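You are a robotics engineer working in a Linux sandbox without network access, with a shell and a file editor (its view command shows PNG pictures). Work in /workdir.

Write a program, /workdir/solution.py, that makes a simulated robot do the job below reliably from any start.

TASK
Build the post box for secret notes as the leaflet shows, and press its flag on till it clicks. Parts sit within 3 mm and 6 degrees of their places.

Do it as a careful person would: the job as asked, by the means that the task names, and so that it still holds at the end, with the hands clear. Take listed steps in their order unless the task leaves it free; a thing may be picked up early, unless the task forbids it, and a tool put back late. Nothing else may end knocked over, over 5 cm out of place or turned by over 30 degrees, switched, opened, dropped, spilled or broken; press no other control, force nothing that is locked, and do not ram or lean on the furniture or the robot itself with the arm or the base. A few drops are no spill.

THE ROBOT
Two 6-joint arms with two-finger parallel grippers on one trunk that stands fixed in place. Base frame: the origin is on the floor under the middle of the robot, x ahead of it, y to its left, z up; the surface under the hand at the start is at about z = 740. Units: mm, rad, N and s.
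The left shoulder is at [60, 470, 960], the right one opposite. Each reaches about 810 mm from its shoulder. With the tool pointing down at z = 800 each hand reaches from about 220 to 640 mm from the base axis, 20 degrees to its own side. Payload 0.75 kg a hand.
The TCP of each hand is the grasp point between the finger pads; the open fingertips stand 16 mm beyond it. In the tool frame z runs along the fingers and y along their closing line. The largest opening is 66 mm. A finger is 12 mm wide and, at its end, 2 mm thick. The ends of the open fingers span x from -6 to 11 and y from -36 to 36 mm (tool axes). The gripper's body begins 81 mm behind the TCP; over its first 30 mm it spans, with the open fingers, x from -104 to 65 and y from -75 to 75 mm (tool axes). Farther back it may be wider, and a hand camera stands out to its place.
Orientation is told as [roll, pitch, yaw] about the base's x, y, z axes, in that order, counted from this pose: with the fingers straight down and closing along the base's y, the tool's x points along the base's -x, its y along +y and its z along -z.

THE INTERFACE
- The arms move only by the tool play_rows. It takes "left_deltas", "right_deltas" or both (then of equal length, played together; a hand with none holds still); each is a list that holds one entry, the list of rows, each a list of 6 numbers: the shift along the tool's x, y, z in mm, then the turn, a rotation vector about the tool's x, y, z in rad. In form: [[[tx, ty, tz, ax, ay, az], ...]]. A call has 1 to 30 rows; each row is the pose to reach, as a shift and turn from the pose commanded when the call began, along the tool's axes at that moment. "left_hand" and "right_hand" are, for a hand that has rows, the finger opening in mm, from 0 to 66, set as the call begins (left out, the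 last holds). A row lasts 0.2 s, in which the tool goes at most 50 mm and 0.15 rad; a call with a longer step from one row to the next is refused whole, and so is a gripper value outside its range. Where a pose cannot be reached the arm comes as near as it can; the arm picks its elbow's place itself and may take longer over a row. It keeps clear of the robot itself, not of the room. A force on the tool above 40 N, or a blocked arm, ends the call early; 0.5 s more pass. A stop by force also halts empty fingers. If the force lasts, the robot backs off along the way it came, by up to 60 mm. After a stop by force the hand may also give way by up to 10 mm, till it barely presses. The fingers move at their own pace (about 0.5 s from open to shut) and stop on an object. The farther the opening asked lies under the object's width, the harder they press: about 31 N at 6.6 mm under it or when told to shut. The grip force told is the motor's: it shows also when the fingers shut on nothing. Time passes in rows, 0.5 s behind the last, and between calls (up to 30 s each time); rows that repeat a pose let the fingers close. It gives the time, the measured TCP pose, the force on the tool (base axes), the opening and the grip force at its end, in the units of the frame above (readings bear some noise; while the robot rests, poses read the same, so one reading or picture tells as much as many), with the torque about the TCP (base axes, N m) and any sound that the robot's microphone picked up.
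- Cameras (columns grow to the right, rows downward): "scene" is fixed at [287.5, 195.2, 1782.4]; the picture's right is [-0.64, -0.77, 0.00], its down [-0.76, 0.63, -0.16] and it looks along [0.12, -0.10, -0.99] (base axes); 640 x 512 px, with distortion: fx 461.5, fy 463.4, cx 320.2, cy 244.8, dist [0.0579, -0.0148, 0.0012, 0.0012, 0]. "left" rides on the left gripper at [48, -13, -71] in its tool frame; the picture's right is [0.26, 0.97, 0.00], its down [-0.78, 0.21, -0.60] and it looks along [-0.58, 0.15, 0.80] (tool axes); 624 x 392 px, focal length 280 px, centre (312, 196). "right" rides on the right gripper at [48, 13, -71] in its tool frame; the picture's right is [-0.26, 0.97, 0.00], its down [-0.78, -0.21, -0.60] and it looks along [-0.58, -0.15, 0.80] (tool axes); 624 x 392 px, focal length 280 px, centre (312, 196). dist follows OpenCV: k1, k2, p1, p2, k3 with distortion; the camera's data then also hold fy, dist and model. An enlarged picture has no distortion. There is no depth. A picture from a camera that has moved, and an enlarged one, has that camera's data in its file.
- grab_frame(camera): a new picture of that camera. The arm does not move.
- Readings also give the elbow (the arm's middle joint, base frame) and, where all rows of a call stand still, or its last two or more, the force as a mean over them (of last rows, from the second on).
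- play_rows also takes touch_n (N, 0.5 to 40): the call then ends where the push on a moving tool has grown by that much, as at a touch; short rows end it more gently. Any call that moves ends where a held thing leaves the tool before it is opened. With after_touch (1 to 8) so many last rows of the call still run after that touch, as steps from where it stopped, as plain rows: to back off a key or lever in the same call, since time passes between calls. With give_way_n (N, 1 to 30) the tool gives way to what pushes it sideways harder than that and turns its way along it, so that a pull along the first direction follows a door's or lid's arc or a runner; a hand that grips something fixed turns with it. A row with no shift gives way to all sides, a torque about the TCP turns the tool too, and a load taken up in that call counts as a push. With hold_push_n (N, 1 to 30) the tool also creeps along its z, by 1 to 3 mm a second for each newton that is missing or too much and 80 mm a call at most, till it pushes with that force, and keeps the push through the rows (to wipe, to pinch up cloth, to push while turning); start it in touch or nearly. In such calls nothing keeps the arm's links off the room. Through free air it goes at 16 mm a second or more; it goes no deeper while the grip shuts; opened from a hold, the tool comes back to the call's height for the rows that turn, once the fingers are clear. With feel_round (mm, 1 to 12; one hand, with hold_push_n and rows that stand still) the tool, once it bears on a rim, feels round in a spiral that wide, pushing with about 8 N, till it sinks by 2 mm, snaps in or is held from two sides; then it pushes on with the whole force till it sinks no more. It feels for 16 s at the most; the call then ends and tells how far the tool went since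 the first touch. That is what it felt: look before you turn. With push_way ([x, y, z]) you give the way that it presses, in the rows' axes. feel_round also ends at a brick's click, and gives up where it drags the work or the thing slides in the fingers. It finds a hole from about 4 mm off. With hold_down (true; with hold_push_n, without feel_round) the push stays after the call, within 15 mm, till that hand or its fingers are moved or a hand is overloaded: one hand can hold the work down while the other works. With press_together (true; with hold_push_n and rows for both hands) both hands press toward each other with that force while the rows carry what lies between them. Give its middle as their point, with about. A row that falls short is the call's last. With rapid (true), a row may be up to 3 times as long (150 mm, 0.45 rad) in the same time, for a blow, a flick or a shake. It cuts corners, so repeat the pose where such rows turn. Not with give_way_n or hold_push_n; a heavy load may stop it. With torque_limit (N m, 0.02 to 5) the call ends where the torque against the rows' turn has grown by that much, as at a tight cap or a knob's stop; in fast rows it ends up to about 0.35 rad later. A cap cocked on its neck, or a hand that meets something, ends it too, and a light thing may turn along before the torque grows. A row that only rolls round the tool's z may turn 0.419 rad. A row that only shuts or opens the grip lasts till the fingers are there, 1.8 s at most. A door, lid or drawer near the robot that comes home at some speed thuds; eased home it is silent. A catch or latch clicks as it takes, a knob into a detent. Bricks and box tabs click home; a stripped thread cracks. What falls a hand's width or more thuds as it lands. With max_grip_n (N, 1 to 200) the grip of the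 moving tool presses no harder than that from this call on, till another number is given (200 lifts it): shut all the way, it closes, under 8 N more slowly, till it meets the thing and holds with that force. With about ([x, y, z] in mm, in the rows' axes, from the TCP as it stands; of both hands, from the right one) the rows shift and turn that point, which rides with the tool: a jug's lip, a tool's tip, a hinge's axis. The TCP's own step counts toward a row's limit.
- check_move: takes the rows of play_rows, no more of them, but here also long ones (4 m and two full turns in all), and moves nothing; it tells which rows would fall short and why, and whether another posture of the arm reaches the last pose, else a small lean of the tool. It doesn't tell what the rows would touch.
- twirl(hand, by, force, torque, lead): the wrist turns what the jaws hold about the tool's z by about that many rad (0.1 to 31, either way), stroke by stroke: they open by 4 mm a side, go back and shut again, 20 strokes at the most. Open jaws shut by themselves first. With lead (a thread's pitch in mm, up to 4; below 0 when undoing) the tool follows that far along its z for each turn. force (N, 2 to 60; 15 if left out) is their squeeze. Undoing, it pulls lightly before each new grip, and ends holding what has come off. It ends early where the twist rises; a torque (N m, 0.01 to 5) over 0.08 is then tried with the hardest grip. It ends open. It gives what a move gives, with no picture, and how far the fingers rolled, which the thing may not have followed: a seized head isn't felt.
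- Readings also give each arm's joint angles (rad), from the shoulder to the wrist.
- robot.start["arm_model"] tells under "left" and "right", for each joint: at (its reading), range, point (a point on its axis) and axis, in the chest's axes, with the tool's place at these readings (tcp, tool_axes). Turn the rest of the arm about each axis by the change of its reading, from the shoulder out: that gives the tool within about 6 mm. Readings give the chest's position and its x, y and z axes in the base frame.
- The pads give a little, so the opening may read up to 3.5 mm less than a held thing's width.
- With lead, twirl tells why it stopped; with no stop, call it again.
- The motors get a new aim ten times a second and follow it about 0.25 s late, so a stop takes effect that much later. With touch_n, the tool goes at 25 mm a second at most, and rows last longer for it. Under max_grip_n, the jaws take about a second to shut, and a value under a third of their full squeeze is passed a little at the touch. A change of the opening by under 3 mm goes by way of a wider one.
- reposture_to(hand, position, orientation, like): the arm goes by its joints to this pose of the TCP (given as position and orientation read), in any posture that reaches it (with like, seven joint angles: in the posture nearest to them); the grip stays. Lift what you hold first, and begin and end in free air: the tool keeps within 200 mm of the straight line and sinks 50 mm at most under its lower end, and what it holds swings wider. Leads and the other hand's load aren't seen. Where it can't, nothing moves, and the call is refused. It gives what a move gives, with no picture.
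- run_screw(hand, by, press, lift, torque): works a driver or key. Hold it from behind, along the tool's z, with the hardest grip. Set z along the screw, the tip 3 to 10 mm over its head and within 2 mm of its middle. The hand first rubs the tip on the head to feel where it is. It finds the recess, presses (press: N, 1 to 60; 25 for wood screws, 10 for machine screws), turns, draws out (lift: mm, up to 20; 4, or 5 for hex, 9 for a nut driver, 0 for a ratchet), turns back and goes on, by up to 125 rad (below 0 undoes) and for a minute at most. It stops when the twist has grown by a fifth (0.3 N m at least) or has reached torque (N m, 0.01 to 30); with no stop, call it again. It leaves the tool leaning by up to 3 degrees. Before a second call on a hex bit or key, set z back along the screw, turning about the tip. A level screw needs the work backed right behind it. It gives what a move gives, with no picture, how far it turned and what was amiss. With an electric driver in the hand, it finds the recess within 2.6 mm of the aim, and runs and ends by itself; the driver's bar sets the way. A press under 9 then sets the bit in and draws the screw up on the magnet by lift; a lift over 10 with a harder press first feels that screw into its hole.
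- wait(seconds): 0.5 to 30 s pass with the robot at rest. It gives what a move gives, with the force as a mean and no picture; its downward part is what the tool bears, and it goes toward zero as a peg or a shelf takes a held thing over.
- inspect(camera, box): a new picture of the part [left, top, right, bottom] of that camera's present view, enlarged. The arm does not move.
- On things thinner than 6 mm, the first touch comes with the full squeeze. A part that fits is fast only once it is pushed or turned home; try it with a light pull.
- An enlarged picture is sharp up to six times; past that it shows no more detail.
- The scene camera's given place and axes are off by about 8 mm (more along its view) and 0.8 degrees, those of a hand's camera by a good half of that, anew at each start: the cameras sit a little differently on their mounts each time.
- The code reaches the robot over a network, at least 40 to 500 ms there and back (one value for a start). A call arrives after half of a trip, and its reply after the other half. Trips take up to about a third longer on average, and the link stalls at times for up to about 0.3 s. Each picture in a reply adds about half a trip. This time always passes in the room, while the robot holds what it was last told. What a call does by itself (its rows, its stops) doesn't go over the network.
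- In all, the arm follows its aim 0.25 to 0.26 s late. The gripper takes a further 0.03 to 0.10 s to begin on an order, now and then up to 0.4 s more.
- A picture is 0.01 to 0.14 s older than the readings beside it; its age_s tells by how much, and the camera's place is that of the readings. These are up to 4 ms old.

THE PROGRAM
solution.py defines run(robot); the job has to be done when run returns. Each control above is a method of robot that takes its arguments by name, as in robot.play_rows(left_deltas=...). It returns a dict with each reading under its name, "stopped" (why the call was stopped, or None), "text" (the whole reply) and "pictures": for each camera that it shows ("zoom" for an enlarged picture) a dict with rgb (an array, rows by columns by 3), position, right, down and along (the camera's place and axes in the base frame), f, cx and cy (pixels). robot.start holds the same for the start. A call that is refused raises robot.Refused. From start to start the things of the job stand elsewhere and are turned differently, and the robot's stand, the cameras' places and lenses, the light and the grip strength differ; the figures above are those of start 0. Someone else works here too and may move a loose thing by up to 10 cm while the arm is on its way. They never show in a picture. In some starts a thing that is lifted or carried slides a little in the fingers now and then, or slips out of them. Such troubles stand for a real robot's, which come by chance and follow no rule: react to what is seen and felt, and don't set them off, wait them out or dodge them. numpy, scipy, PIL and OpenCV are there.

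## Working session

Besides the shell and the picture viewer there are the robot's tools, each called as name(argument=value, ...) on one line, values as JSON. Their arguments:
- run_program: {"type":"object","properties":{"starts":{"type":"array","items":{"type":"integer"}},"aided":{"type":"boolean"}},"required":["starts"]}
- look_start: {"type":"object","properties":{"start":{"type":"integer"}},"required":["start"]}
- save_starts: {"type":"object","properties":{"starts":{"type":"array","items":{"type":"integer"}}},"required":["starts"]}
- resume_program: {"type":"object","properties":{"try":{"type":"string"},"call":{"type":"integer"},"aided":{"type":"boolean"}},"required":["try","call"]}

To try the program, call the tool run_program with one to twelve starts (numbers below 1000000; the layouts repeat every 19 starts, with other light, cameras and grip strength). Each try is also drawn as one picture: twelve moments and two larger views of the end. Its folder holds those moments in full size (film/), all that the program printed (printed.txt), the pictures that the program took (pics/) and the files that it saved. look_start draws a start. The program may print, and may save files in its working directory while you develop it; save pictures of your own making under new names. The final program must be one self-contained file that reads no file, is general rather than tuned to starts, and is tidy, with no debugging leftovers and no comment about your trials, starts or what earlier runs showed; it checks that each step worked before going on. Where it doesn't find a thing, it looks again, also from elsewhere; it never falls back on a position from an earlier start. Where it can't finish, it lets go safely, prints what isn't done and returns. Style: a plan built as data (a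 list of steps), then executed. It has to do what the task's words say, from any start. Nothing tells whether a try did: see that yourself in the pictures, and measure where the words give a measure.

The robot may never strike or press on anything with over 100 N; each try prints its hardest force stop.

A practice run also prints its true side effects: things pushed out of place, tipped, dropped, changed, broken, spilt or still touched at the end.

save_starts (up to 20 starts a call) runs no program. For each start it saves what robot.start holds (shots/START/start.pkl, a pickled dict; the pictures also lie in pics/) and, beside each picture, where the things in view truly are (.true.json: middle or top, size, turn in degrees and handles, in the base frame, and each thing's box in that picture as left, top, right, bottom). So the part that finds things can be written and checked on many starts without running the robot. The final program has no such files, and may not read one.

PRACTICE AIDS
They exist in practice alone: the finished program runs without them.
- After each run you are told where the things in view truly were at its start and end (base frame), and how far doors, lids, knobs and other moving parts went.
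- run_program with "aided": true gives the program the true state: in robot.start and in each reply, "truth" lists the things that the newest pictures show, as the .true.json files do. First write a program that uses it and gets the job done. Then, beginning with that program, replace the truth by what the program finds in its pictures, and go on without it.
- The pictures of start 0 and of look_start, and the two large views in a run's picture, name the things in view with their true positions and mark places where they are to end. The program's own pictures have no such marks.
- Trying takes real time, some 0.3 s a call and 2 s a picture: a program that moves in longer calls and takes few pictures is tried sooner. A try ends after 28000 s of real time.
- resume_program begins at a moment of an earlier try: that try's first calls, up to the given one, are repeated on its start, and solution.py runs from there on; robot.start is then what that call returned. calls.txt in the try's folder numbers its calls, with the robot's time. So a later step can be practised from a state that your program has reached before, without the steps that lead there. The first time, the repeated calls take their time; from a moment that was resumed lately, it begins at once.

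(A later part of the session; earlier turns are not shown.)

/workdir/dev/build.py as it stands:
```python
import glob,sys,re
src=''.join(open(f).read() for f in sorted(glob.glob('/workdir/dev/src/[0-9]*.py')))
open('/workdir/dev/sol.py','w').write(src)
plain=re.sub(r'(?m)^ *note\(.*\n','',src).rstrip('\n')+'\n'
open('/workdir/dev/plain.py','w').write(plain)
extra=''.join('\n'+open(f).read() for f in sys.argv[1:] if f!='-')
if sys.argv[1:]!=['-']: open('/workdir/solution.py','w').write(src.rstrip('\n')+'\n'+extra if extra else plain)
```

```bash
cd /workdir; cat dev/src/20_shapes.py; grep -n "END_FOR_END" -r dev/src
```

```text
# ---------------------------------------------------------------- the parts

# Dull is what white and yellow become in deep shade; painted is red, blue or yellow.
WOOD, RED, BLUE, YELLOW, WHITE, GREEN, DULL, PAINTED = range(8)
ON_EDGE = np.array([[0, 0, 1.0], [1, 0, 0], [0, 1, 0]])  # stands a drawn outline up in the y-z plane


class Shape:
    """Sample points on a part's edges, and the boxes that fill it."""

    def __init__(self, colour):
        self.colour = colour
        self.samples, self.boxes = [], []

    def edge(self, start, end, face_a, face_b, radius=0.0, colour=None):
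        """An edge between two faces; with no faces, one flank of a cylinder."""
        start, end = np.array(start, float), np.array(end, float)
        length = norm(end - start)
        margin = min(1.5 / length, 0.35)
        for share in np.linspace(margin, 1 - margin, int(np.clip(length / 3, 2, 20))):
            self.samples.append(np.r_[start + (end - start) * share, (end - start) / length, face_a, face_b,
                                      radius, self.colour if colour is None else colour])

    def prism(self, outline, low, high, radius=0.0, axes=np.eye(3), ends=(-1, 1), sides=True):
        """The edges, rounded by radius, of an outline drawn up from low to high."""
        corners = np.c_[np.array(outline, float), np.zeros(len(outline))]
        along = unit(np.roll(corners, -1, 0) - corners)
        outward = np.cross(along, UP)
        for i, j in zip(range(len(corners)), np.roll(range(len(corners)), -1)):
            edges = [(corners[i] + UP * z, corners[j] + UP * z, UP * end, outward[i])
                     for end, z in ((-1, low), (1, high)) if end in ends]
            if sides and np.cross(along[i], along[j])[2] > 0:
                edges.append((corners[j] + UP * low, corners[j] + UP * high, outward[i], outward[j]))
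            for edge in edges:
                self.edge(*(np.array(edge) @ axes.T), radius)

    def cylinder(self, size, low, high, radius, ends=(-1, 1), colour=None):
        colour = self.colour if colour is None else colour
        count = 28 if size > 5 else 12
        for end in ends:
            for i in range(count):
                out = turn(UP * 2 * np.pi * i / count)[:, 0]
                self.samples.append(np.r_[out * size + UP * (high if end > 0 else low), np.cross(UP, out),
                                          UP * end, out, radius, colour])
        for flank in (-size, size):
            self.edge(UP * low, UP * high, 0 * UP, 0 * UP, flank, colour)
        for x, y in ((0.92, 0.38), (0.71, 0.71), (0.38, 0.92)):
            self.box((-x * size, -y * size, low), (x * size, y * size, high))

    def box(self, low, high):
        self.boxes.append((low, high))

    def finish(self):
        table = np.array(self.samples)
        self.points, self.tangents, self.face_a, self.face_b = (table[:, i:i + 3] for i in (0, 3, 6, 9))
        self.radii, self.colours = table[:, 12], table[:, 13].astype(int)
        self.boxes = np.array(self.boxes, float).reshape(-1, 2, 3)
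        low, high = self.points.min(0), self.points.max(0)
        self.corners = grid(*zip(low, high))
        self.middle, self.radius = (low + high) / 2, norm(high - low) / 2
        self.sparse = self.points[np.unique(np.round(self.points / 7), axis=0, return_index=True)[1]]
        return self

    def outline(self, eye):
        """The edge points as seen from the eye: place, whether it shows, whether
        it is a silhouette, and the direction away from the part."""
        sight = unit(eye - self.points)
        a, b = (self.face_a * sight).sum(1), (self.face_b * sight).sum(1)
        flank = ~self.face_a.any(1)
        bisector = self.face_a + self.face_b
        away = unit(np.cross(self.tangents, sight))
        away *= np.sign(np.where(flank, self.radii, (away * bisector).sum(1)))[:, None]
        silhouette = flank | (a * b < 0)
        core = self.points - bisector * (self.radii / (1 + (self.face_a * self.face_b).sum(1)))[:, None]
        points = core + np.abs(self.radii)[:, None] * np.where(silhouette[:, None], away, unit(bisector))
        shows = (flank | (np.maximum(a, b) > 0.08)) & ~self.hides(points, eye, -0.45)
        return points, shows, silhouette, away

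    def hides(self, points, eye, margin):
        """Which of the points this shape covers from the eye."""
        rays = (eye - points)[:, None]
        rays = np.where(np.abs(rays) < 1e-9, 1e-9, rays)
        near = (self.boxes[:, 0] - margin - points[:, None]) / rays
        far = (self.boxes[:, 1] + margin - points[:, None]) / rays
        enter, leave = np.minimum(near, far).max(2), np.maximum(near, far).min(2)
        return ((enter < leave) & (leave * norm(rays, axis=2) > 1.5) & (leave < 1)).any(1)

    def distance(self, points):
        """How far each point is from the solid."""
        beyond = np.maximum(self.boxes[:, 0] - points[:, None], points[:, None] - self.boxes[:, 1])
        return norm(np.maximum(beyond, 0), axis=2).min(1)


# Each part's origin is the middle of its underside.
BASE_TOP, SOCKET_FLOOR, SOCKET_PLACE, SOCKET_HALF = 20.0, 6.0, 42.0, 10.3
POST_HEIGHT, WALL_HEIGHT, PLUG_HEIGHT, KNOB_TOP, PEG_TOP = 90.0, 75.0, 6.0, 41.0, 50.0
PENNANT_OUTLINE = [(2, 38.9), (26, 47.6), (2, 56.3)]
RACK_SEATS = [pose((x, 0, 6)) for x in (-57, -19, 19, 57)]


def base_shape():
    shape = Shape(WOOD)
    shape.prism(rectangle(62, 62), 0, BASE_TOP)
    inner, outer = SOCKET_PLACE - SOCKET_HALF, SOCKET_PLACE + SOCKET_HALF
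    for x, y in rectangle(SOCKET_PLACE, SOCKET_PLACE):
        shape.prism(rectangle(SOCKET_HALF, SOCKET_HALF, x, y)[::-1], SOCKET_FLOOR, BASE_TOP, ends=(1,), sides=False)
    for low, high in ((-62, -outer), (-inner, inner), (outer, 62)):
        shape.box((low, -62, 0), (high, 62, BASE_TOP))
        shape.box((-62, low, 0), (62, high, BASE_TOP))
    return shape.finish()


def post_shape():
    """A post with its grooves facing +x and +y."""
    shape, g = Shape(WOOD), 2.3
    shape.prism([(-10, -10), (10, -10), (10, -g), (5, -g), (5, g), (10, g), (10, 10), (g, 10), (g, 5), (-g, 5),
                 (-g, 10), (-10, 10)], 0, POST_HEIGHT, 0.9)
    for low, high in (((-10, -10), (10, -g)), ((-10, -10), (-g, 10)), ((-10, -10), (5, 5)), ((g, g), (10, 10))):
        shape.box((*low, 0), (*high, POST_HEIGHT))
    return shape.finish()


def wall_shape(colour):
    """A wall in the y-z plane."""
    shape, w, h, c = Shape(colour), 36.5, WALL_HEIGHT, 3.0
    shape.prism([(c - w, 0), (w - c, 0), (w, c), (w, h - c), (w - c, h), (c - w, h), (-w, h - c), (-w, c)],
                -2, 2, 0.2, ON_EDGE, sides=False)
    shape.box((-2, -w, c), (2, w, h - c))
    shape.box((-2, c - w, 0), (2, w - c, h))
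    return shape.finish()


def rack_shape():
    shape = Shape(WHITE)
    shape.prism(rectangle(75, 48), 0, 18)
    shape.box((-75, -48, 0), (75, 48, 18))
    return shape.finish()


def roof_shape():
    shape, a, b = Shape(RED), 39.0, 31.0
    shape.prism(rectangle(58, 58), PLUG_HEIGHT, PLUG_HEIGHT + 4, 0.8)
    shape.box((-58, -58, PLUG_HEIGHT), (58, 58, PLUG_HEIGHT + 4))
    for half, top in ((45, 14), (32, 18), (18, 22)):
        shape.box((-half, -half, PLUG_HEIGHT), (half, half, top))
    shape.box((-a, -b, 0), (a, b, PLUG_HEIGHT))
    shape.box((-b, -a, 0), (b, a, PLUG_HEIGHT))
    shape.cylinder(11, 24, KNOB_TOP, 0.8, colour=WOOD)
    shape.cylinder(3, KNOB_TOP, PEG_TOP, 1.0, ends=(1,), colour=WOOD)
    return shape.finish()


def flag_shape():
    """The flag with its pennant toward +y."""
    shape = Shape(DULL)
    shape.cylinder(9, 0, 16, 0.8)
    shape.cylinder(2, 16, 58, 0, ends=())
    shape.prism(PENNANT_OUTLINE, -0.4, 0.4, 0, ON_EDGE, sides=False)
    shape.box((-0.5, 0, 44), (0.5, 14, 52))
    return shape.finish()


def block_shape(boxes, spacing=np.inf):
    """A shape that only takes up room, with points at its corners and at most so far apart."""
    shape = Shape(DULL)
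    shape.boxes = np.array(boxes, float)
    shape.points = shape.corners = np.vstack([grid(*zip(low, high)) for low, high in shape.boxes])
    shape.sparse = np.vstack([grid(*(np.linspace(a, b, 2 + int((b - a) / spacing)) for a, b in zip(low, high)))
                              for low, high in shape.boxes])
    shape.middle = shape.points.mean(0)
    shape.radius = norm(shape.points - shape.middle, axis=1).max()
    return shape


@functools.cache
def hand_shape(opening):
    """The boxes that hold the gripper, in tool axes."""
    boxes = [((-28, -77, -111), (28, 77, -72)), ((25, -30, -98), (68, 30, -60)),
             ((-106, -30, -150), (-25, 30, -84)), ((-36, -40, -240), (36, 40, -111))]
    for low, high, back, front, thick in (
            (12, 17, -4, 7.5, 3.5), (7, 12, -6, 9, 6), (-3, 7, -9, 12, 10), (-15, -3, -12, 15, 15),
            (-30, -15, -17, 19, 21), (-42, -30, -23, 24, 27), (-81, -42, -28, 28, 34)):
        boxes += [((back, opening / 2, low), (front, opening / 2 + thick, high)),
                  ((back, -opening / 2 - thick, low), (front, -opening / 2, high))]
    return block_shape(boxes, 22)


SHAPES = {"base": base_shape(), "post": post_shape(), "rack": rack_shape(), "roof": roof_shape(),
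          "flag": flag_shape(), "red wall": wall_shape(RED), "blue wall": wall_shape(BLUE),
          "yellow wall": wall_shape(YELLOW), "wall": wall_shape(PAINTED)}


class Body:
    """Something with a pose in the base frame: a part or a camera."""

    def __init__(self, kind, frame, shape=None):
        self.kind, self.frame = kind, frame
        self.shape = shape or SHAPES.get(kind)
        self.holder, self.seat = None, None  # the base or rack that it sits in, and its pose on that
        self.seen, self.home = False, False  # home: it has been seen to sit right in the box

    @property
    def position(self):
        return self.frame[:3, 3]

    @property
    def middle(self):
        return apply(self.frame, self.shape.middle)

    @property
    def corners(self):
        return apply(self.frame, self.shape.corners)

    @property
    def fallen(self):
        """Whether a part that nothing holds doesn't stand upright on the table."""
        return tilt_of(self.frame) > 0.1 or self.position[2] > TABLE + 4.5

    def overlaps(self, others):
        """Whether it would take up the same room as one of the others."""
        core = apply(self.frame, self.shape.middle + 0.6 * (self.shape.sparse - self.shape.middle))
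        return any((other.shape.distance(apply(inv(other.frame), core)) == 0).mean() > 0.25 for other in others)

    def hides(self, points, eye, margin):
        back = inv(self.frame)
        return self.shape.hides(apply(back, points), apply(back, eye), margin)


class Poses:
    """The frames that some bodies have now, to go back to."""

    def __init__(self, *bodies):
        self.frames = {body: body.frame for body in bodies}

    def restore(self):
        for body, frame in self.frames.items():
            body.frame = frame


PLATFORM = Body("platform", np.eye(4), block_shape([((-200, -700, TABLE), (195, 700, TABLE + 95))]))
dev/src/60_table.py:252:                part.frame = part.frame @ END_FOR_END
dev/src/50_plan.py:81:END_FOR_END = pose((0, 0, POST_HEIGHT), np.array([[0, 1, 0], [1, 0, 0], [0, 0, -1.0]]))  # leaves a post as it is
dev/src/70_survey.py:301:                    part.frame = min(part.frame, part.frame @ END_FOR_END, key=lambda foot: norm((foot - was)[:2, 3]))
```

```bash
cd /workdir; cat dev/src/60_table.py dev/src/70_survey.py
```

```text
# ---------------------------------------------------------------- the table

AREA = np.stack(np.meshgrid(np.arange(200.0, 860, 4), np.arange(-420.0, 460, 4), indexing="ij"), -1)


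def seat_priors(parts):
    """The play that parts have in their holders."""
    play = {"post": ((0.25, 0.25, 0.15), (0.008, 0.008, 0.012)), "rack": ((0.4, 0.8, 0.2), (0.003, 0.02, 0.005))}
    return [Prior(part, *play.get(part.kind, play.get(part.holder.kind, ((0.8, 0.8, 0.4), 0.01))),
                  part.holder, part.seat) for part in parts]


class Table:
    """What is known of the things on the table, and what the arms can do with them."""

    def __init__(self, arms):
        self.arms = arms
        self.things, self.fixtures, self.base = [], [PLATFORM], None
        self.clutter = np.zeros((0, 2))  # spots that aren't bare table, besides the things
        self.edge = 0.0  # where the table begins
        self.setbacks, self.dice = 0, np.random.default_rng(0)

    def whim(self):
        """A little to add to a cost, so that a new try after a setback goes another way."""
        return self.dice.uniform(0, 0.5 * self.setbacks)

    @property
    def free_arms(self):
        return [arm for arm in self.arms if not arm.load]

    @property
    def standing(self):
        """The things that rest on the table itself."""
        return [thing for thing in self.things if not thing.holder and all(arm.load is not thing for arm in self.arms)]

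    def group(self, body):
        """The base or rack that a body belongs to, or the body itself, followed by all that sits in it."""
        root = body.holder or body
        return [root] + [thing for thing in self.things if thing.holder is root]

    @property
    def box(self):
        return self.group(self.base)

    def loose(self, kind):
        return [thing for thing in self.things if thing.kind == kind and not thing.home]

    def besides(self, *bodies):
        return [body for body in self.things + self.fixtures if body not in bodies]

    def put(self, body, frame):
        """Notes that a body, with all that sits in it, is now at this frame."""
        body.frame = frame
        for member in self.group(body)[1:]:
            member.frame = frame @ member.seat

    def near_clutter(self, frame, opening):
        """Whether a hand at this frame comes low over something whose height isn't known, or off the map."""
        corners, spots = apply(frame, hand_shape(opening).points), self.clutter[self.clutter[:, 0] > self.edge + 12]
        low = corners[(corners[:, 2] < TABLE + 60) & (corners[:, 0] > self.edge - 10), :2]
        return bool((norm(low[:, None] - spots, axis=2) < 22).any() or (np.abs(low[:, 1]) > -AREA[0, 0, 1]).any())

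    def open_seats(self, kind):
        filled = [thing.seat[:3, 3] for thing in self.things if thing.home]
        return [seat for seat in SEATS[kind] if all(norm(seat[0][:3, 3] - place) > 5 for place in filled)]

    def ways(self, kind):
        """The arms, parts and grasps with which a loose part of this kind is held, or else can be picked up."""
        held = [(arm, arm.load, arm.hold) for arm in self.arms if arm.load]
        askew = [part for part in self.loose(kind) if part.holder is self.base]
        return [way for way in held if way[1].kind == kind] or [
            (arm, part, grasp) for part in askew or self.loose(kind)
            for arm, grasp in takings(self.free_arms, part, self.besides(part))]

    def choose(self, kind, ways):
        """The cost, arm, part, grasp and seat for the next part of this kind.
        The hardest of the handy seats comes first, and the parts that hem the base in."""
        choices = []
        for seat in self.open_seats(kind):
            options = [(seating_cost(arm, grasp, kind, self.base.frame @ frame, self.besides(part)),
                        arm, part, grasp, frame) for arm, part, grasp in ways for frame in seat]
            options.sort(key=lambda o: o[0] + norm(o[2].position - self.base.position) / 500 + self.whim())
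            choices += options[:1]
        return min(choices, key=lambda choice: choice[0] if choice[0] > HANDY else -choice[0], default=(np.inf,))

    def building_costs(self, places, kind, handy):
        """How awkward it is to finish the box with the base at each of the places.
        While the next kind isn't handy, it counts the more the more setbacks it has had."""
        total = np.zeros(len(places))
        for later in filter(self.loose, SEATS):
            if later == "flag":
                ways = list(itertools.product(self.arms, GRASPS[later]))
            else:
                ways = [(arm, grasp) for arm in self.arms for grasp in GRASPS[later]
                        if any(arm.reaches(part.frame @ grasp.frame, 8) for part in self.loose(later))]
                ways = [(arm, arm.hold) for arm in self.arms if arm.load and arm.load.kind == later != "post"] or ways
            lift = pose(UP * (DEPTH[later] + HOVER / 2))
            weight = 1 + self.setbacks * (not handy) if later == kind else 0.5 if kind == "post" else 1
            for seat in SEATS[later] if later == "post" else self.open_seats(later):
                total += weight * reach_costs(
                    places, [(arm, grasp.cost, lift @ frame @ grasp.frame) for arm, grasp in ways for frame in seat])
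        return total

    def choose_front(self, places, kind, handy):
        """Makes the best side the base's front, as long as no wall is in. Gives the least building costs."""
        fronts = 1 if any(part.kind in WALLS for part in self.box) else 4
        turned = np.vstack([places + (0, 0, k * QUARTER) for k in range(fronts)])
        costs = self.building_costs(turned, kind, handy).reshape(fronts, -1)
        way = FOUR_WAYS[costs[:, norm(places - place_of(self.base.frame), axis=1).argmin()].argmin()]
        self.base.frame = self.base.frame @ way
        for part in self.box[1:]:
            part.seat = inv(way) @ part.seat
        return costs.min(0)

    def handles(self):
        """The arms, parts and grasps by which the base might be slid: by a socket's rim or by a part in it."""
        grasps = [(self.base, grasp) for grasp in GRASPS["base"]]
        grasps += [(part, grasp.through(part.seat)) for part in self.box[1:] for grasp in GRASPS[part.kind]
                   if grasp.cost < 1 and part.home]
        return [(arm, part, grasp) for arm in self.free_arms for part, grasp in grasps]

    def slide_path(self, kind, handy, stuck):
        """If the building gets much easier with the base elsewhere: the frames on the way there,
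        and the parts that have to be cleared off it. Stuck parts are gone round."""
        here, steps = place_of(self.base.frame), np.array([12.5, 12.5, 0.2])
        low, high = (np.array([(305, -230, 0), (max(here[0] + 30, 560), 230, 0)]) - here) / steps
        cells = grid(*(np.arange(min(math.ceil(low[i]), 0), max(high[i], 0) + 0.1) for i in (0, 1)), np.arange(-4, 5))
        places, start = here + cells * steps, norm(cells, axis=1).argmin()
        costs, away = self.choose_front(places, kind, handy), norm(cells * steps * (1, 1, 80), axis=1)
        grips = reach_costs(places, [(arm, grasp.cost, grasp.frame) for arm, _, grasp in self.handles()])
        tolls, crossed = np.where(grips < OUT_OF_REACH, (1 + grips / 4) / 400, np.inf), {}
        for thing in [None] + [thing for thing in self.standing if thing is not self.base]:
            gap = gaps(places, 62, self.clutter if thing is None else footprint(thing))
            if thing is None or thing.kind == "rack":
                blocked = gap < np.minimum(gap[start] - 2 + 0.05 * away, 5)
                tolls += np.where(blocked, np.inf, np.maximum(18 - gap, 0) ** 2 / 12000)
            else:
                crossed[thing] = gap < np.minimum(gap[start] - 2 + 0.25 * away, 18)
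                tolls += np.where(crossed[thing], np.inf if handy or thing in stuck else 1 / 120, 0)
        a, b = KDTree(cells).query_pairs(1.8, output_type="ndarray").T
        lengths = norm((places[a] - places[b]) * (1, 1, 80), axis=1) * np.minimum(tolls[a] + tolls[b], 100) / 2
        efforts, parents = dijkstra(coo_matrix((lengths, (a, b)), (len(cells),) * 2), False, start, True)
        totals = costs + efforts + 30 * tolls
        nodes = [totals.argmin()]
        if not totals[nodes[0]] < costs[start] - (2.0 if handy else 0.6) or \
                (handy and costs[nodes[0]] > costs.min() + 2.5):
            return [], []
        while nodes[0] != start:
            nodes.insert(0, parents[nodes[0]])
        path = gaussian_filter1d(np.pad(cells[nodes], ((3, 3), (0, 0)), "edge"), 1.3, axis=0, mode="nearest")
        return ([upright(*place) for place in place_of(self.base.frame) + path * steps],
                [thing for thing in crossed if crossed[thing][nodes].any()])

    def best_handle(self, path):
        """The arm and grasp that take the base farthest along a path, and that part of the path."""
        others, options = self.besides(*self.box), []
        for arm, part, grasp in self.handles():
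            if can_take(arm, self.base.frame, grasp, self.besides(part)):
                frames = list(itertools.takewhile(lambda frame: arm.reaches(frame @ grasp.frame, 2) and clearance(
                    frame @ grasp.frame, grasp.width, others) > 3, path))
                while frames and not can_take(arm, frames[-1], grasp, others):
                    frames.pop()
                if len(frames) > 5:
                    cost = grasp.cost + max(strain(norm(arm.wrist(frame @ grasp.frame))) for frame in frames)
                    options.append((cost + 4 * (1 - len(frames) / len(path)) + (len(frames) < len(path)),
                                    arm, grasp, frames))
        return min(options, key=lambda option: option[0] + self.whim())[1:] if options else None

    def in_the_way(self, part):
        """Whether a small part stands where the box is to be built, too near it to be picked up later."""
        site = WORKSITE if self.loose("post") else self.base.position[:2]
        return norm(part.position[:2] - site) < 165

    def onward(self, part):
        """The best costs, arms and grasps with which a part could be built in now, if its kind comes next."""
        if part.kind != next(filter(self.loose, SEATS)):
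            return []
        ways = [(seating_cost(arm, grasp, part.kind, self.base.frame @ frame, self.besides(part)), arm, grasp)
                for seat in self.open_seats(part.kind) for frame in seat
                for arm in self.arms for grasp in GRASPS[part.kind]]
        return sorted((way for way in ways if way[0] < 2), key=lambda way: way[0])[:60]

    def spare_place(self, arm, part, grasp, path=(), rest=np.eye(4)):
        """A free spot, off the base's path, where the arm can stand, or else rest, a part that it holds this way.
        Spots from which the part can be built in are preferred."""
        places = grid(np.arange(270, 600, 20), np.arange(-340, 350, 20), (0,))
        outlines = [footprint(thing) for thing in self.standing if thing is not part] + [self.clutter]
        outlines += [footprint(Body("base", frame))[::3] for frame in path[::2]]
        free = gaps(places, 0, np.vstack(outlines)) - norm(apply(rest, part.shape.corners[0])[:2])
        far = np.array([norm(places[:, :2] - each.shoulder[:2], axis=1) for each in self.arms])
        crowding = sum(np.maximum(200 - norm(places[:, :2] - site, axis=1), 0)
                       for site in (WORKSITE, self.base.position[:2], *(frame[:2, 3] for frame in path[-1:])))
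        costs = np.abs(far.min(0) - 440) / 100 - np.minimum(free, 70) / 25 + crowding / 20 \
            + norm(places[:, :2] - part.position[:2], axis=1) / 400
        for frame in path:
            free = np.minimum(free, norm(places[:, :2] - frame[:2, 3], axis=1) - 62)
        lift = max(2.6 - clearance(upright(0, 0, 0) @ rest @ grasp.frame, grasp.opening, []), 0)
        if lift > (6 if arm.load else 0):
            return None

        def awkwardness(frame):
            pointing_away = frame[:2, 2] @ (frame[:2, 3] - arm.shoulder[:2])
            return abs(norm(arm.wrist(frame @ grasp.frame)) - 400) + pointing_away

        def possible(frame):
            tool = shifted(frame @ grasp.frame, UP * lift)
            return all(arm.reaches(back, 8) and not self.near_clutter(back, grasp.opening)
                       and clearance(back, grasp.opening, others) > 2.5
                       for back in (tool, drawn_back(tool, RETREAT), shifted(tool, UP * 60)))

        def later(frame):
            """How much harder than at best it is to build the part in from there."""
            return next((cost - onward[0][0] for cost, taker, way in onward
                         if taker.reaches(frame @ way.frame, 10) and can_take(taker, frame, way, others)),
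                        3.0 if onward else 0.0)

        others, onward, best = self.besides(part), [] if path else self.onward(part), (np.inf, None)
        for i in sorted(np.flatnonzero(free > 22), key=lambda i: costs[i])[:200]:
            frames = [upright(*places[i, :2], yaw) @ rest for yaw in np.arange(12) * np.pi / 6]
            for frame in sorted(frames, key=awkwardness):
                if costs[i] < best[0] - 0.3 and possible(frame) and costs[i] + later(frame) < best[0] - 0.3:
                    best = costs[i] + later(frame), frame
        return best[1]

    def resting_place(self, arm, part, grasp, path=()):
        """Where a part that is held this way can be put down: upright if that can be done, else on its side."""
        rests = [np.eye(4)] + [rest for rest in LYING.get(part.kind, []) if (rest @ grasp.frame)[2, 2] < -0.6]
        frames = (self.spare_place(arm, part, grasp, path, rest) for rest in rests)
        return next((frame for frame in frames if frame is not None), None)

    def easiest(self, part):
        """The best few arms and grasps with which a part can be picked up."""
        def cost(arm, grasp):
            tool = part.frame @ grasp.frame
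            return grasp.cost + strain(norm(arm.wrist(tool))) + 6 * self.near_clutter(tool, grasp.opening) + self.whim()

        return sorted(takings(self.free_arms, part, self.besides(part)), key=lambda way: cost(*way))[:20]

    def clearing(self, parts, path=()):
        """The arm, part and grasp with which one of the parts can be moved to a free spot."""
        ways = ((arm, part, grasp) for part in parts for arm, grasp in self.easiest(part))
        return next((way for way in ways if self.spare_place(*way, path) is not None), None)

    def righting(self, part):
        """The arm, part and grasp with which a fallen part can be stood up, or at least laid on a free spot."""
        for _ in range(2):
            for place, (arm, grasp) in itertools.product((self.spare_place, self.resting_place), self.easiest(part)):
                if place(arm, part, grasp) is not None:
                    return arm, part, grasp
            if part.kind == "post":
< truncated lines 252-363 >
... self.park(arm.partner)
                self.travel(arm, arm.viewpoint(target, 400, math.atan2(toward[1], toward[0]), elevation), opening=OPEN)
                yield arm

    def locate(self, view, root, guesses, reach, others, spreads):
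        """Fits a thing, with all that sits in it, to a view. The guessed frames are first slid by up to reach mm."""
        group, best = self.group(root), None

        def slid(frame, reach):
            self.put(root, frame)
            shift, merit = slide(view, [Contour(view, body, others) for body in group], reach * view.scale(root.middle))
            seen = view.at_height(view.project(root.middle) + shift, root.middle[2])
            return merit, shifted(frame, seen - root.middle)

        def fitted(reaches):
            prior = Prior(root, *spreads, pivot=pose(root.shape.middle, root.frame[:3, :3].T))
            return Fit([view], group, [prior, *seat_priors(group[1:])], others, reaches)

        for _, frame in sorted((slid(guess, reach) for guess in guesses), key=lambda entry: -entry[0])[:5]:
            self.put(root, slid(frame, 8)[1])
            fit = fitted((12, 8, 6, 4, 3, 2))
            if root.kind in ("post", "flag") and tilt_of(root.frame) < 0.3:
                root.frame = (grooves_facing if root.kind == "post" else pennant_facing)(view, root)
                fit = fitted((8, 5, 3, 2))
            if best is None or fit.evidence > best[0]:
                best = fit.evidence, fit, Poses(*group)
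            if best[0] > 0.78:
                break
        best[2].restore()
        return best[1]

    def sight(self, eye, root, guesses, reach, others):
        """Takes a close picture of a thing near the guessed frames and stands it on the table where it is seen.
        Tells how well it is seen."""
        self.put(root, guesses[0])
        view = eye.picture(np.vstack([body.corners for body in self.group(root)]), reach + 10)
        fit = self.locate(view, root, guesses, reach, others, ((20, 20, 10), (0.02, 0.02, 0.3)))
        note(fit, "sight", eye.name, root.kind, root.position, np.degrees(yaw_of(root.frame)).round(1))
        self.put(root, upright(*view.at_height(view.project(root.position), TABLE)[:2], yaw_of(root.frame)))
        crowded = any(norm(root.position - other.position) < 0.9 * (BLOBS[root.kind][1] + BLOBS[other.kind][1])
                      for other in others if other.kind in BLOBS and not other.holder)
        return 0.0 if crowded else fit.evidence

    def blobs(self, view, root, known):
        """The spots of the table where a picture shows the colours of a thing, apart from the known things."""
        colour, half, height, _ = BLOBS[root.kind]
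        colours = [colour] + [part.shape.colour for part in self.group(root)[1:]]
        mask = view.masks[colours].any(0) & ~covered_by(view, known, 4)
        height = 45 if len(colours) > 1 else height
        filled = np.mean([from_above(view, mask, height * share) for share in (0.25, 0.6, 1, 1.4, 1.75)], 0) ** 2
        score = gaussian_filter(filled, half / 7) - 1.3 * gaussian_filter(filled, half / 2.5)
        for _ in range(5):
            spot = AREA[np.unravel_index(score.argmax(), score.shape)]
            if score.max() > 0.02:
                yield spot
            score[norm(AREA - spot, axis=2) < max(1.3 * half, 25)] = 0

    def seek(self, eye, view, root, known):
        """Searches a view of the table for a thing; tells whether it was found. A part that isn't plainly seen
        to stand is also sought as fallen, first round its last known place."""
        if root.kind not in BLOBS:
            return False
        (_, half, _, period), was = BLOBS[root.kind], root.frame
        yaws = np.arange(-period / 2, period / 2, 1.0 if root.kind == "flag" else min(3.5 / half, 0.2)) + yaw_of(was)
        spots, best = list(self.blobs(view, root, known)), (ENOUGH[root.kind], was)
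        for spot in spots:
            support = self.sight(eye, root, [upright(*spot, yaw) for yaw in yaws], 20 + half / 2, known)
            best = max(best, (support, root.frame), key=lambda entry: entry[0])
            if support > ENOUGH[root.kind] + 0.1:
                break
        if root.kind in LYING and was[0, 3] > 0:
            for spot, reach in [(was[:2, 3], 130)] + [(spot, 50) for spot in spots]:
                if best[0] < ENOUGH[root.kind] + 0.1:
                    support = self.sight_fallen(eye, root, spot, reach, known)
                    best = max(best, (support, root.frame), key=lambda entry: entry[0])
        self.put(root, best[1])
        return best[1] is not was

    def sight_fallen(self, eye, part, spot, reach, others):
        """Looks round a spot for a part that lies, or stands on something; tells how well it is seen."""
        guesses = [upright(*spot, yaw, TABLE + BASE_TOP) @ rest
                   for yaw in np.arange(32) * np.pi / 16 for rest in [np.eye(4), *LYING[part.kind]]]
        view = eye.picture(grid(spot[:1], spot[1:], (TABLE, TABLE + 60)), reach + 40)
        self.locate(view, part, guesses, reach, others, LOOSE)
        fit = self.locate(eye.picture(part.corners, 25), part, variants(part), 12, others, LOOSE)
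        note(fit, "fallen", eye.name, part.kind, part.middle, part.frame[:3, 2])
        return 0.0 if part.overlaps(others) else fit.evidence

    def look_at(self, arm, part, others, earlier=()):
        """Brings a hand's camera to where it has a good view of a part, unlike the earlier views."""
        points = apply(part.frame, part.shape.sparse)

        def drawbacks(frame):
            eye = (frame @ arm.mount)[:3, 3]
            alike = sum(unit(eye - part.middle) @ unit(view.camera.position - part.middle) for view in earlier)
            hidden = np.any([other.hides(points, eye, 0) for other in others], 0).mean()
            return 3 * hidden + 2 * alike + norm(eye - part.middle) / 400 - unit(eye - part.middle)[2] + self.whim() / 2

        self.park(arm.partner)
        self.travel(arm, min(self.viewpoints(arm, part.middle), key=drawbacks), OPEN)

    def two_views(self, part, others, points, margin):
        """Pictures of some points, taken by the nearest free hand from two sides that show a part well."""
        arm, views = min(self.free_arms, key=lambda arm: norm(part.middle - arm.shoulder)), []
        for _ in range(2):
            self.look_at(arm, part, others, views)
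            views.append(arm.picture(points, margin))
        return views

    def study(self, part, others):
        """Measures a fallen part from two sides; tells whether it is there."""
        views, best = self.two_views(part, others, part.corners, 35), (0.0, part.frame)
        others, second = [*others, *(arm.body() for arm in self.arms)], views[1].camera.frame
        for first in views:
            views[1].camera.frame, part.frame = second, best[1]
            self.locate(first, part, variants(part), 25, others, LOOSE)
            priors = [Prior(part, 15, 0.3, pivot=pose(part.shape.middle)), Prior(views[1].camera, 1.5, 0.004)]
            fit = Fit(views, [part], priors, others, (12, 8, 6, 4, 3, 2), [[part]], 15)
            note(fit, "study", part.kind, part.middle, part.frame[:3, 2])
            merit = min(fit.evidence, *(fit.support(view=view) + 0.05 for view in views))
            best = max(best, (merit, part.frame), key=lambda entry: entry[0])
        part.frame = best[1]
        return best[0] > 0.55 and not part.overlaps(others)

    def name_walls(self, eye, rack):
        """Finds which wall stands in which slot of the rack; tells whether all four are there."""
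        self.put(rack, upright(*rack.position[:2], wrap(yaw_of(rack.frame), np.pi)))
        walls, kinds = self.group(rack)[1:], []
        view = eye.picture(np.vstack([body.corners for body in (rack, *walls)]), 15)
        for wall in walls:
            points = apply(wall.frame, grid((0,), np.arange(-28, 29, 4), (55, 62, 68, 72, 74)))
            spots = view.index(view.project(points))
            kinds.append(max(WALLS, key=lambda kind: view.masks[SHAPES[kind].colour][spots].mean()))
        note("walls", kinds)
        if sorted(kinds) != sorted([*WALLS, "blue wall"]):
            return False
        for wall, kind in zip(walls, kinds):
            wall.kind, wall.shape = kind, SHAPES[kind]
        return True

    def map_clutter(self, view):
        """Notes what else lies on the table, or may lie there unseen.
        What lies far off is taken to lean back from its front edge."""
        bare = view.masks[GREEN] | covered_by(view, self.things, 8)
        taken = cv2.morphologyEx(from_above(view, ~bare, 0).astype(np.uint8), cv2.MORPH_OPEN, np.ones((4, 4))) > 0
        seen = from_above(view, np.ones_like(bare), 0)
        self.clutter = AREA[::3, ::3][(taken | ~seen)[::3, ::3]]
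        self.edge = AREA[np.argmax(taken.sum(1) < 0.5 * seen.sum(1)), 0, 0]
        deep = cv2.morphologyEx(taken.astype(np.uint8), cv2.MORPH_OPEN, np.ones((15, 10))) > 0
        boxes = []
        for strip in range(0, AREA.shape[1], 12):
            spots = AREA[100:, strip:strip + 12][deep[100:, strip:strip + 12]]
            if len(spots):
                (x, low), high = spots.min(0), spots[:, 1].max()
                boxes += [((x + back, low, TABLE), (x + 200, high, TABLE + top))
                          for back, top in ((0, 50), (25, 110), (60, 280))]
        self.fixtures = [PLATFORM] + ([Body("stand", np.eye(4), block_shape(boxes))] if boxes else [])
        note("clutter", view, taken, self)
        note("edge", self.edge)

    def survey(self):
        """Makes sure where all things on the table are: first from the scene camera, then from the hands."""
        missing = self.standing

        def known():
            return [thing for thing in self.things if (thing.holder or thing) not in missing]

        for eye in self.outlooks():
            for root in [root for root in missing if root.seen and not root.fallen]:
                was, others = root.frame, self.besides(*self.group(root), *self.fixtures)
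                others = [thing for thing in others if (thing.holder or thing).seen]
                if self.sight(eye, root, [was], 14, others) > ENOUGH[root.kind]:
                    missing.remove(root)
                else:
                    self.put(root, was)
            view, fallen = eye.picture(AREA_CORNERS, 20) if missing or eye is self.scene else None, {}
            for root in list(missing):
                was = root.frame
                unnamed = any(part.kind == "wall" for part in self.group(root))
                if self.seek(eye, view, root, known()) and (not unnamed or self.name_walls(eye, root)):
                    root.seen = True
                    missing.remove(root)
                    if root.fallen:
                        fallen[root] = was
            if eye is self.scene:
                self.map_clutter(view)
            for part, was in fallen.items():
                if not self.study(part, [thing for thing in known() if thing is not part]):
                    part.frame = was
                    missing.append(part)
                elif part.kind == "post":
                    part.frame = min(part.frame, part.frame @ END_FOR_END, key=lambda foot: norm((foot - was)[:2, 3]))
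                    note("foot", was[:3, 3], part.position, apply(part.frame, UP * 90))
            if not missing:
                return
        raise Trouble("can't find the " + " and the ".join(root.kind for root in missing))

    def find_parts(self):
        self.things = [Body(kind, upright(0, 0, 0)) for kind in ("base", "rack", "roof", *["post"] * 4, "flag")]
        self.base, rack = self.things[:2]
        for seat in RACK_SEATS:
            self.things.append(Body("wall", rack.frame @ seat))
            self.things[-1].holder, self.things[-1].seat = rack, seat
        self.survey()

    def viewpoints(self, arm, target):
        """The frames from which an arm's camera can look at a point."""
        toward = target - arm.shoulder
        frames = [arm.viewpoint(target, distance, math.atan2(toward[1], toward[0]) + swing, elevation)
                  for distance, swing, elevation in grid((220, 260, 300, 350), np.linspace(-1.5, 1.5, 11),
                                                         np.linspace(0.55, 1.15, 5))]
        frames = [frame for frame in frames if arm.reaches(frame, 12) and arm.lowest(frame) > TABLE + 125
                  and clearance(frame, OPEN, self.fixtures) > 40]
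        if not frames:
            raise Trouble("no place to look from")
        return frames

    def postures(self, arm):
        """Seven very different postures from which an arm's camera sees the base."""
        frames = self.viewpoints(arm, self.base.middle)
        joints = np.array([arm.inverse(frame) for frame in frames]) * (1, 1, 1, 1, 1, 0.5)
        chosen = [norm(joints - joints.mean(0), axis=1).argmin()]
        while len(chosen) < 7:
            chosen.append(norm(joints[:, None] - joints[chosen], axis=2).min(1).argmax())
        return [frames[i] for i in chosen[:1] + sorted(chosen[1:], key=lambda i: joints[i, 5])]

    def tune_arms(self):
        """Calibrates the arms and their cameras on the base, and brings the scene camera in line with them."""
        found, sightings, misfits = self.base.frame, [], []
        self.clear_the_view()
        in_scene = self.sight(self.scene, self.base, [found], 30, self.besides(self.base, *self.fixtures)) > 0.4
        first = self.base.frame = self.base.frame if in_scene else found
        start = {body: body.frame for body in self.things}
        for arm in self.arms:
            self.park(arm.partner)
            for frame in self.postures(arm):
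                self.travel(arm, frame)
                view = arm.picture(self.base.corners, 45 if sum(s.arm is arm for s in sightings) < 2 else 15)
                prior = Prior(view.camera, 20, 0.08)
                aim_camera(view, [self.base], self.things, 55, np.arange(-2, 3) * 0.04, (-0.06, 0, 0.06))
                fit = Fit([view], [self.base], [prior], self.things, (10, 7, 5, 4, 3, 2, 2))
                if fit.support() > 0.5:
                    sightings.append(Sighting(arm, self.base, fit, view))
                    misfits = calibrate(self.arms, sightings)
                    for body, was in start.items():
                        body.frame = self.base.frame @ inv(first) @ was
        note("misfits", misfits, self.base.position, np.degrees(yaw_of(self.base.frame)))
        tuned = self.base.frame
        if in_scene:
            self.scene.mount = tuned @ inv(first) @ self.scene.mount
        self.survey()
        if norm(difference(self.base.frame, tuned) * (1, 1, 1, 0, 0, 100)) > 4:
            raise Trouble("the base has been moved")
        if any(sum(s.arm is arm and misfit < 4 for s, misfit in zip(sightings, misfits)) < 5 for arm in self.arms):
            raise Trouble("the hands' cameras don't agree on the base")
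```

```bash
cd /workdir; python dev/build.py; python dev/lint.py; wc -l solution.py; grep -n "note(\|open(\|pickle\|truth\|dbg" solution.py; cp solution.py dev/final_048.py; rm -rf dev/src_048; cp -r dev/src dev/src_048; cat dev/src/90_run.py; head -40 solution.py
```

```text
never loaded: ['run']
once-loaded attrs: ['yellowness', 'targets', 'given_mount', 'way_back', 'assumed', 'dice']
2200 lines
2199 solution.py


# ---------------------------------------------------------------- the plan

PLAN = [
    ("find the parts", Job.find_parts, ()),
    ("calibrate the arms on the base", Job.tune_arms, ()),
    ("stand the first post in the base", Job.build_in, ("post", 1)),
    ("stand the second post in the base", Job.build_in, ("post", 2)),
    ("stand the third post in the base", Job.build_in, ("post", 3)),
    ("stand the fourth post in the base", Job.build_in, ("post", 4)),
    ("slide the yellow wall in at the back", Job.build_in, ("yellow wall", 1)),
    ("slide the first blue wall in at a side", Job.build_in, ("blue wall", 1)),
    ("slide the second blue wall in at the other side", Job.build_in, ("blue wall", 2)),
    ("slide the slotted wall in at the front", Job.build_in, ("red wall", 1)),
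    ("put the roof on", Job.build_in, ("roof", 1)),
    ("press the flag on till it clicks", Job.build_in, ("flag", 1)),
    ("take the hands away", Job.hands_clear, ()),
]
GIVING_UP = [Job.back_off, Job.lay_down, Job.hands_clear]
ATTEMPTS = 8


def carry_out(job, troubles, title, action, arguments):
    """Does a step; after trouble it looks at the table anew and tries again. Tells whether the step got done."""
    for job.setbacks in range(ATTEMPTS):
        try:
            if job.setbacks:
                job.recover()
            action(job, *arguments)
            return True
        except troubles as trouble:
            print(f"{title}: {trouble}")
    return False


def run(robot):
    job, troubles = Job(robot), (Trouble, robot.Refused)
    for number, step in enumerate(PLAN):
        if not carry_out(job, troubles, *step):
            for action in GIVING_UP:
                with contextlib.suppress(*troubles):
                    action(job)
            print("Not done:", "; ".join(title for title, _, _ in PLAN[number:]))
            return
    print("The post box is built.")
"""Builds the note post box: base, four posts, four walls, roof and flag.

Every part is located by fitting its edges in the pictures. One hand carries a
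part while the other hand's camera watches it go in. Units: mm, rad, N, s.
"""
import contextlib
import copy
import functools
import itertools
import math
import re

import cv2
import numpy as np
from numpy.linalg import inv, norm
from scipy.ndimage import gaussian_filter, gaussian_filter1d
from scipy.optimize import least_squares
from scipy.sparse import coo_matrix
from scipy.sparse.csgraph import dijkstra
from scipy.spatial import KDTree
from scipy.spatial.transform import Rotation

TABLE = 740.0
UP = np.array([0.0, 0.0, 1.0])
DOWNWARD = np.diag([-1.0, 1.0, -1.0])  # tool axes at orientation [0, 0, 0]
QUARTER = np.pi / 2


class Trouble(Exception):
    """A step did not work out."""


# ---------------------------------------------------------------- geometry

def unit(v):
    v = np.asarray(v, float)
    return v / np.maximum(norm(v, axis=-1, keepdims=True), 1e-12)


def skew(v):
```

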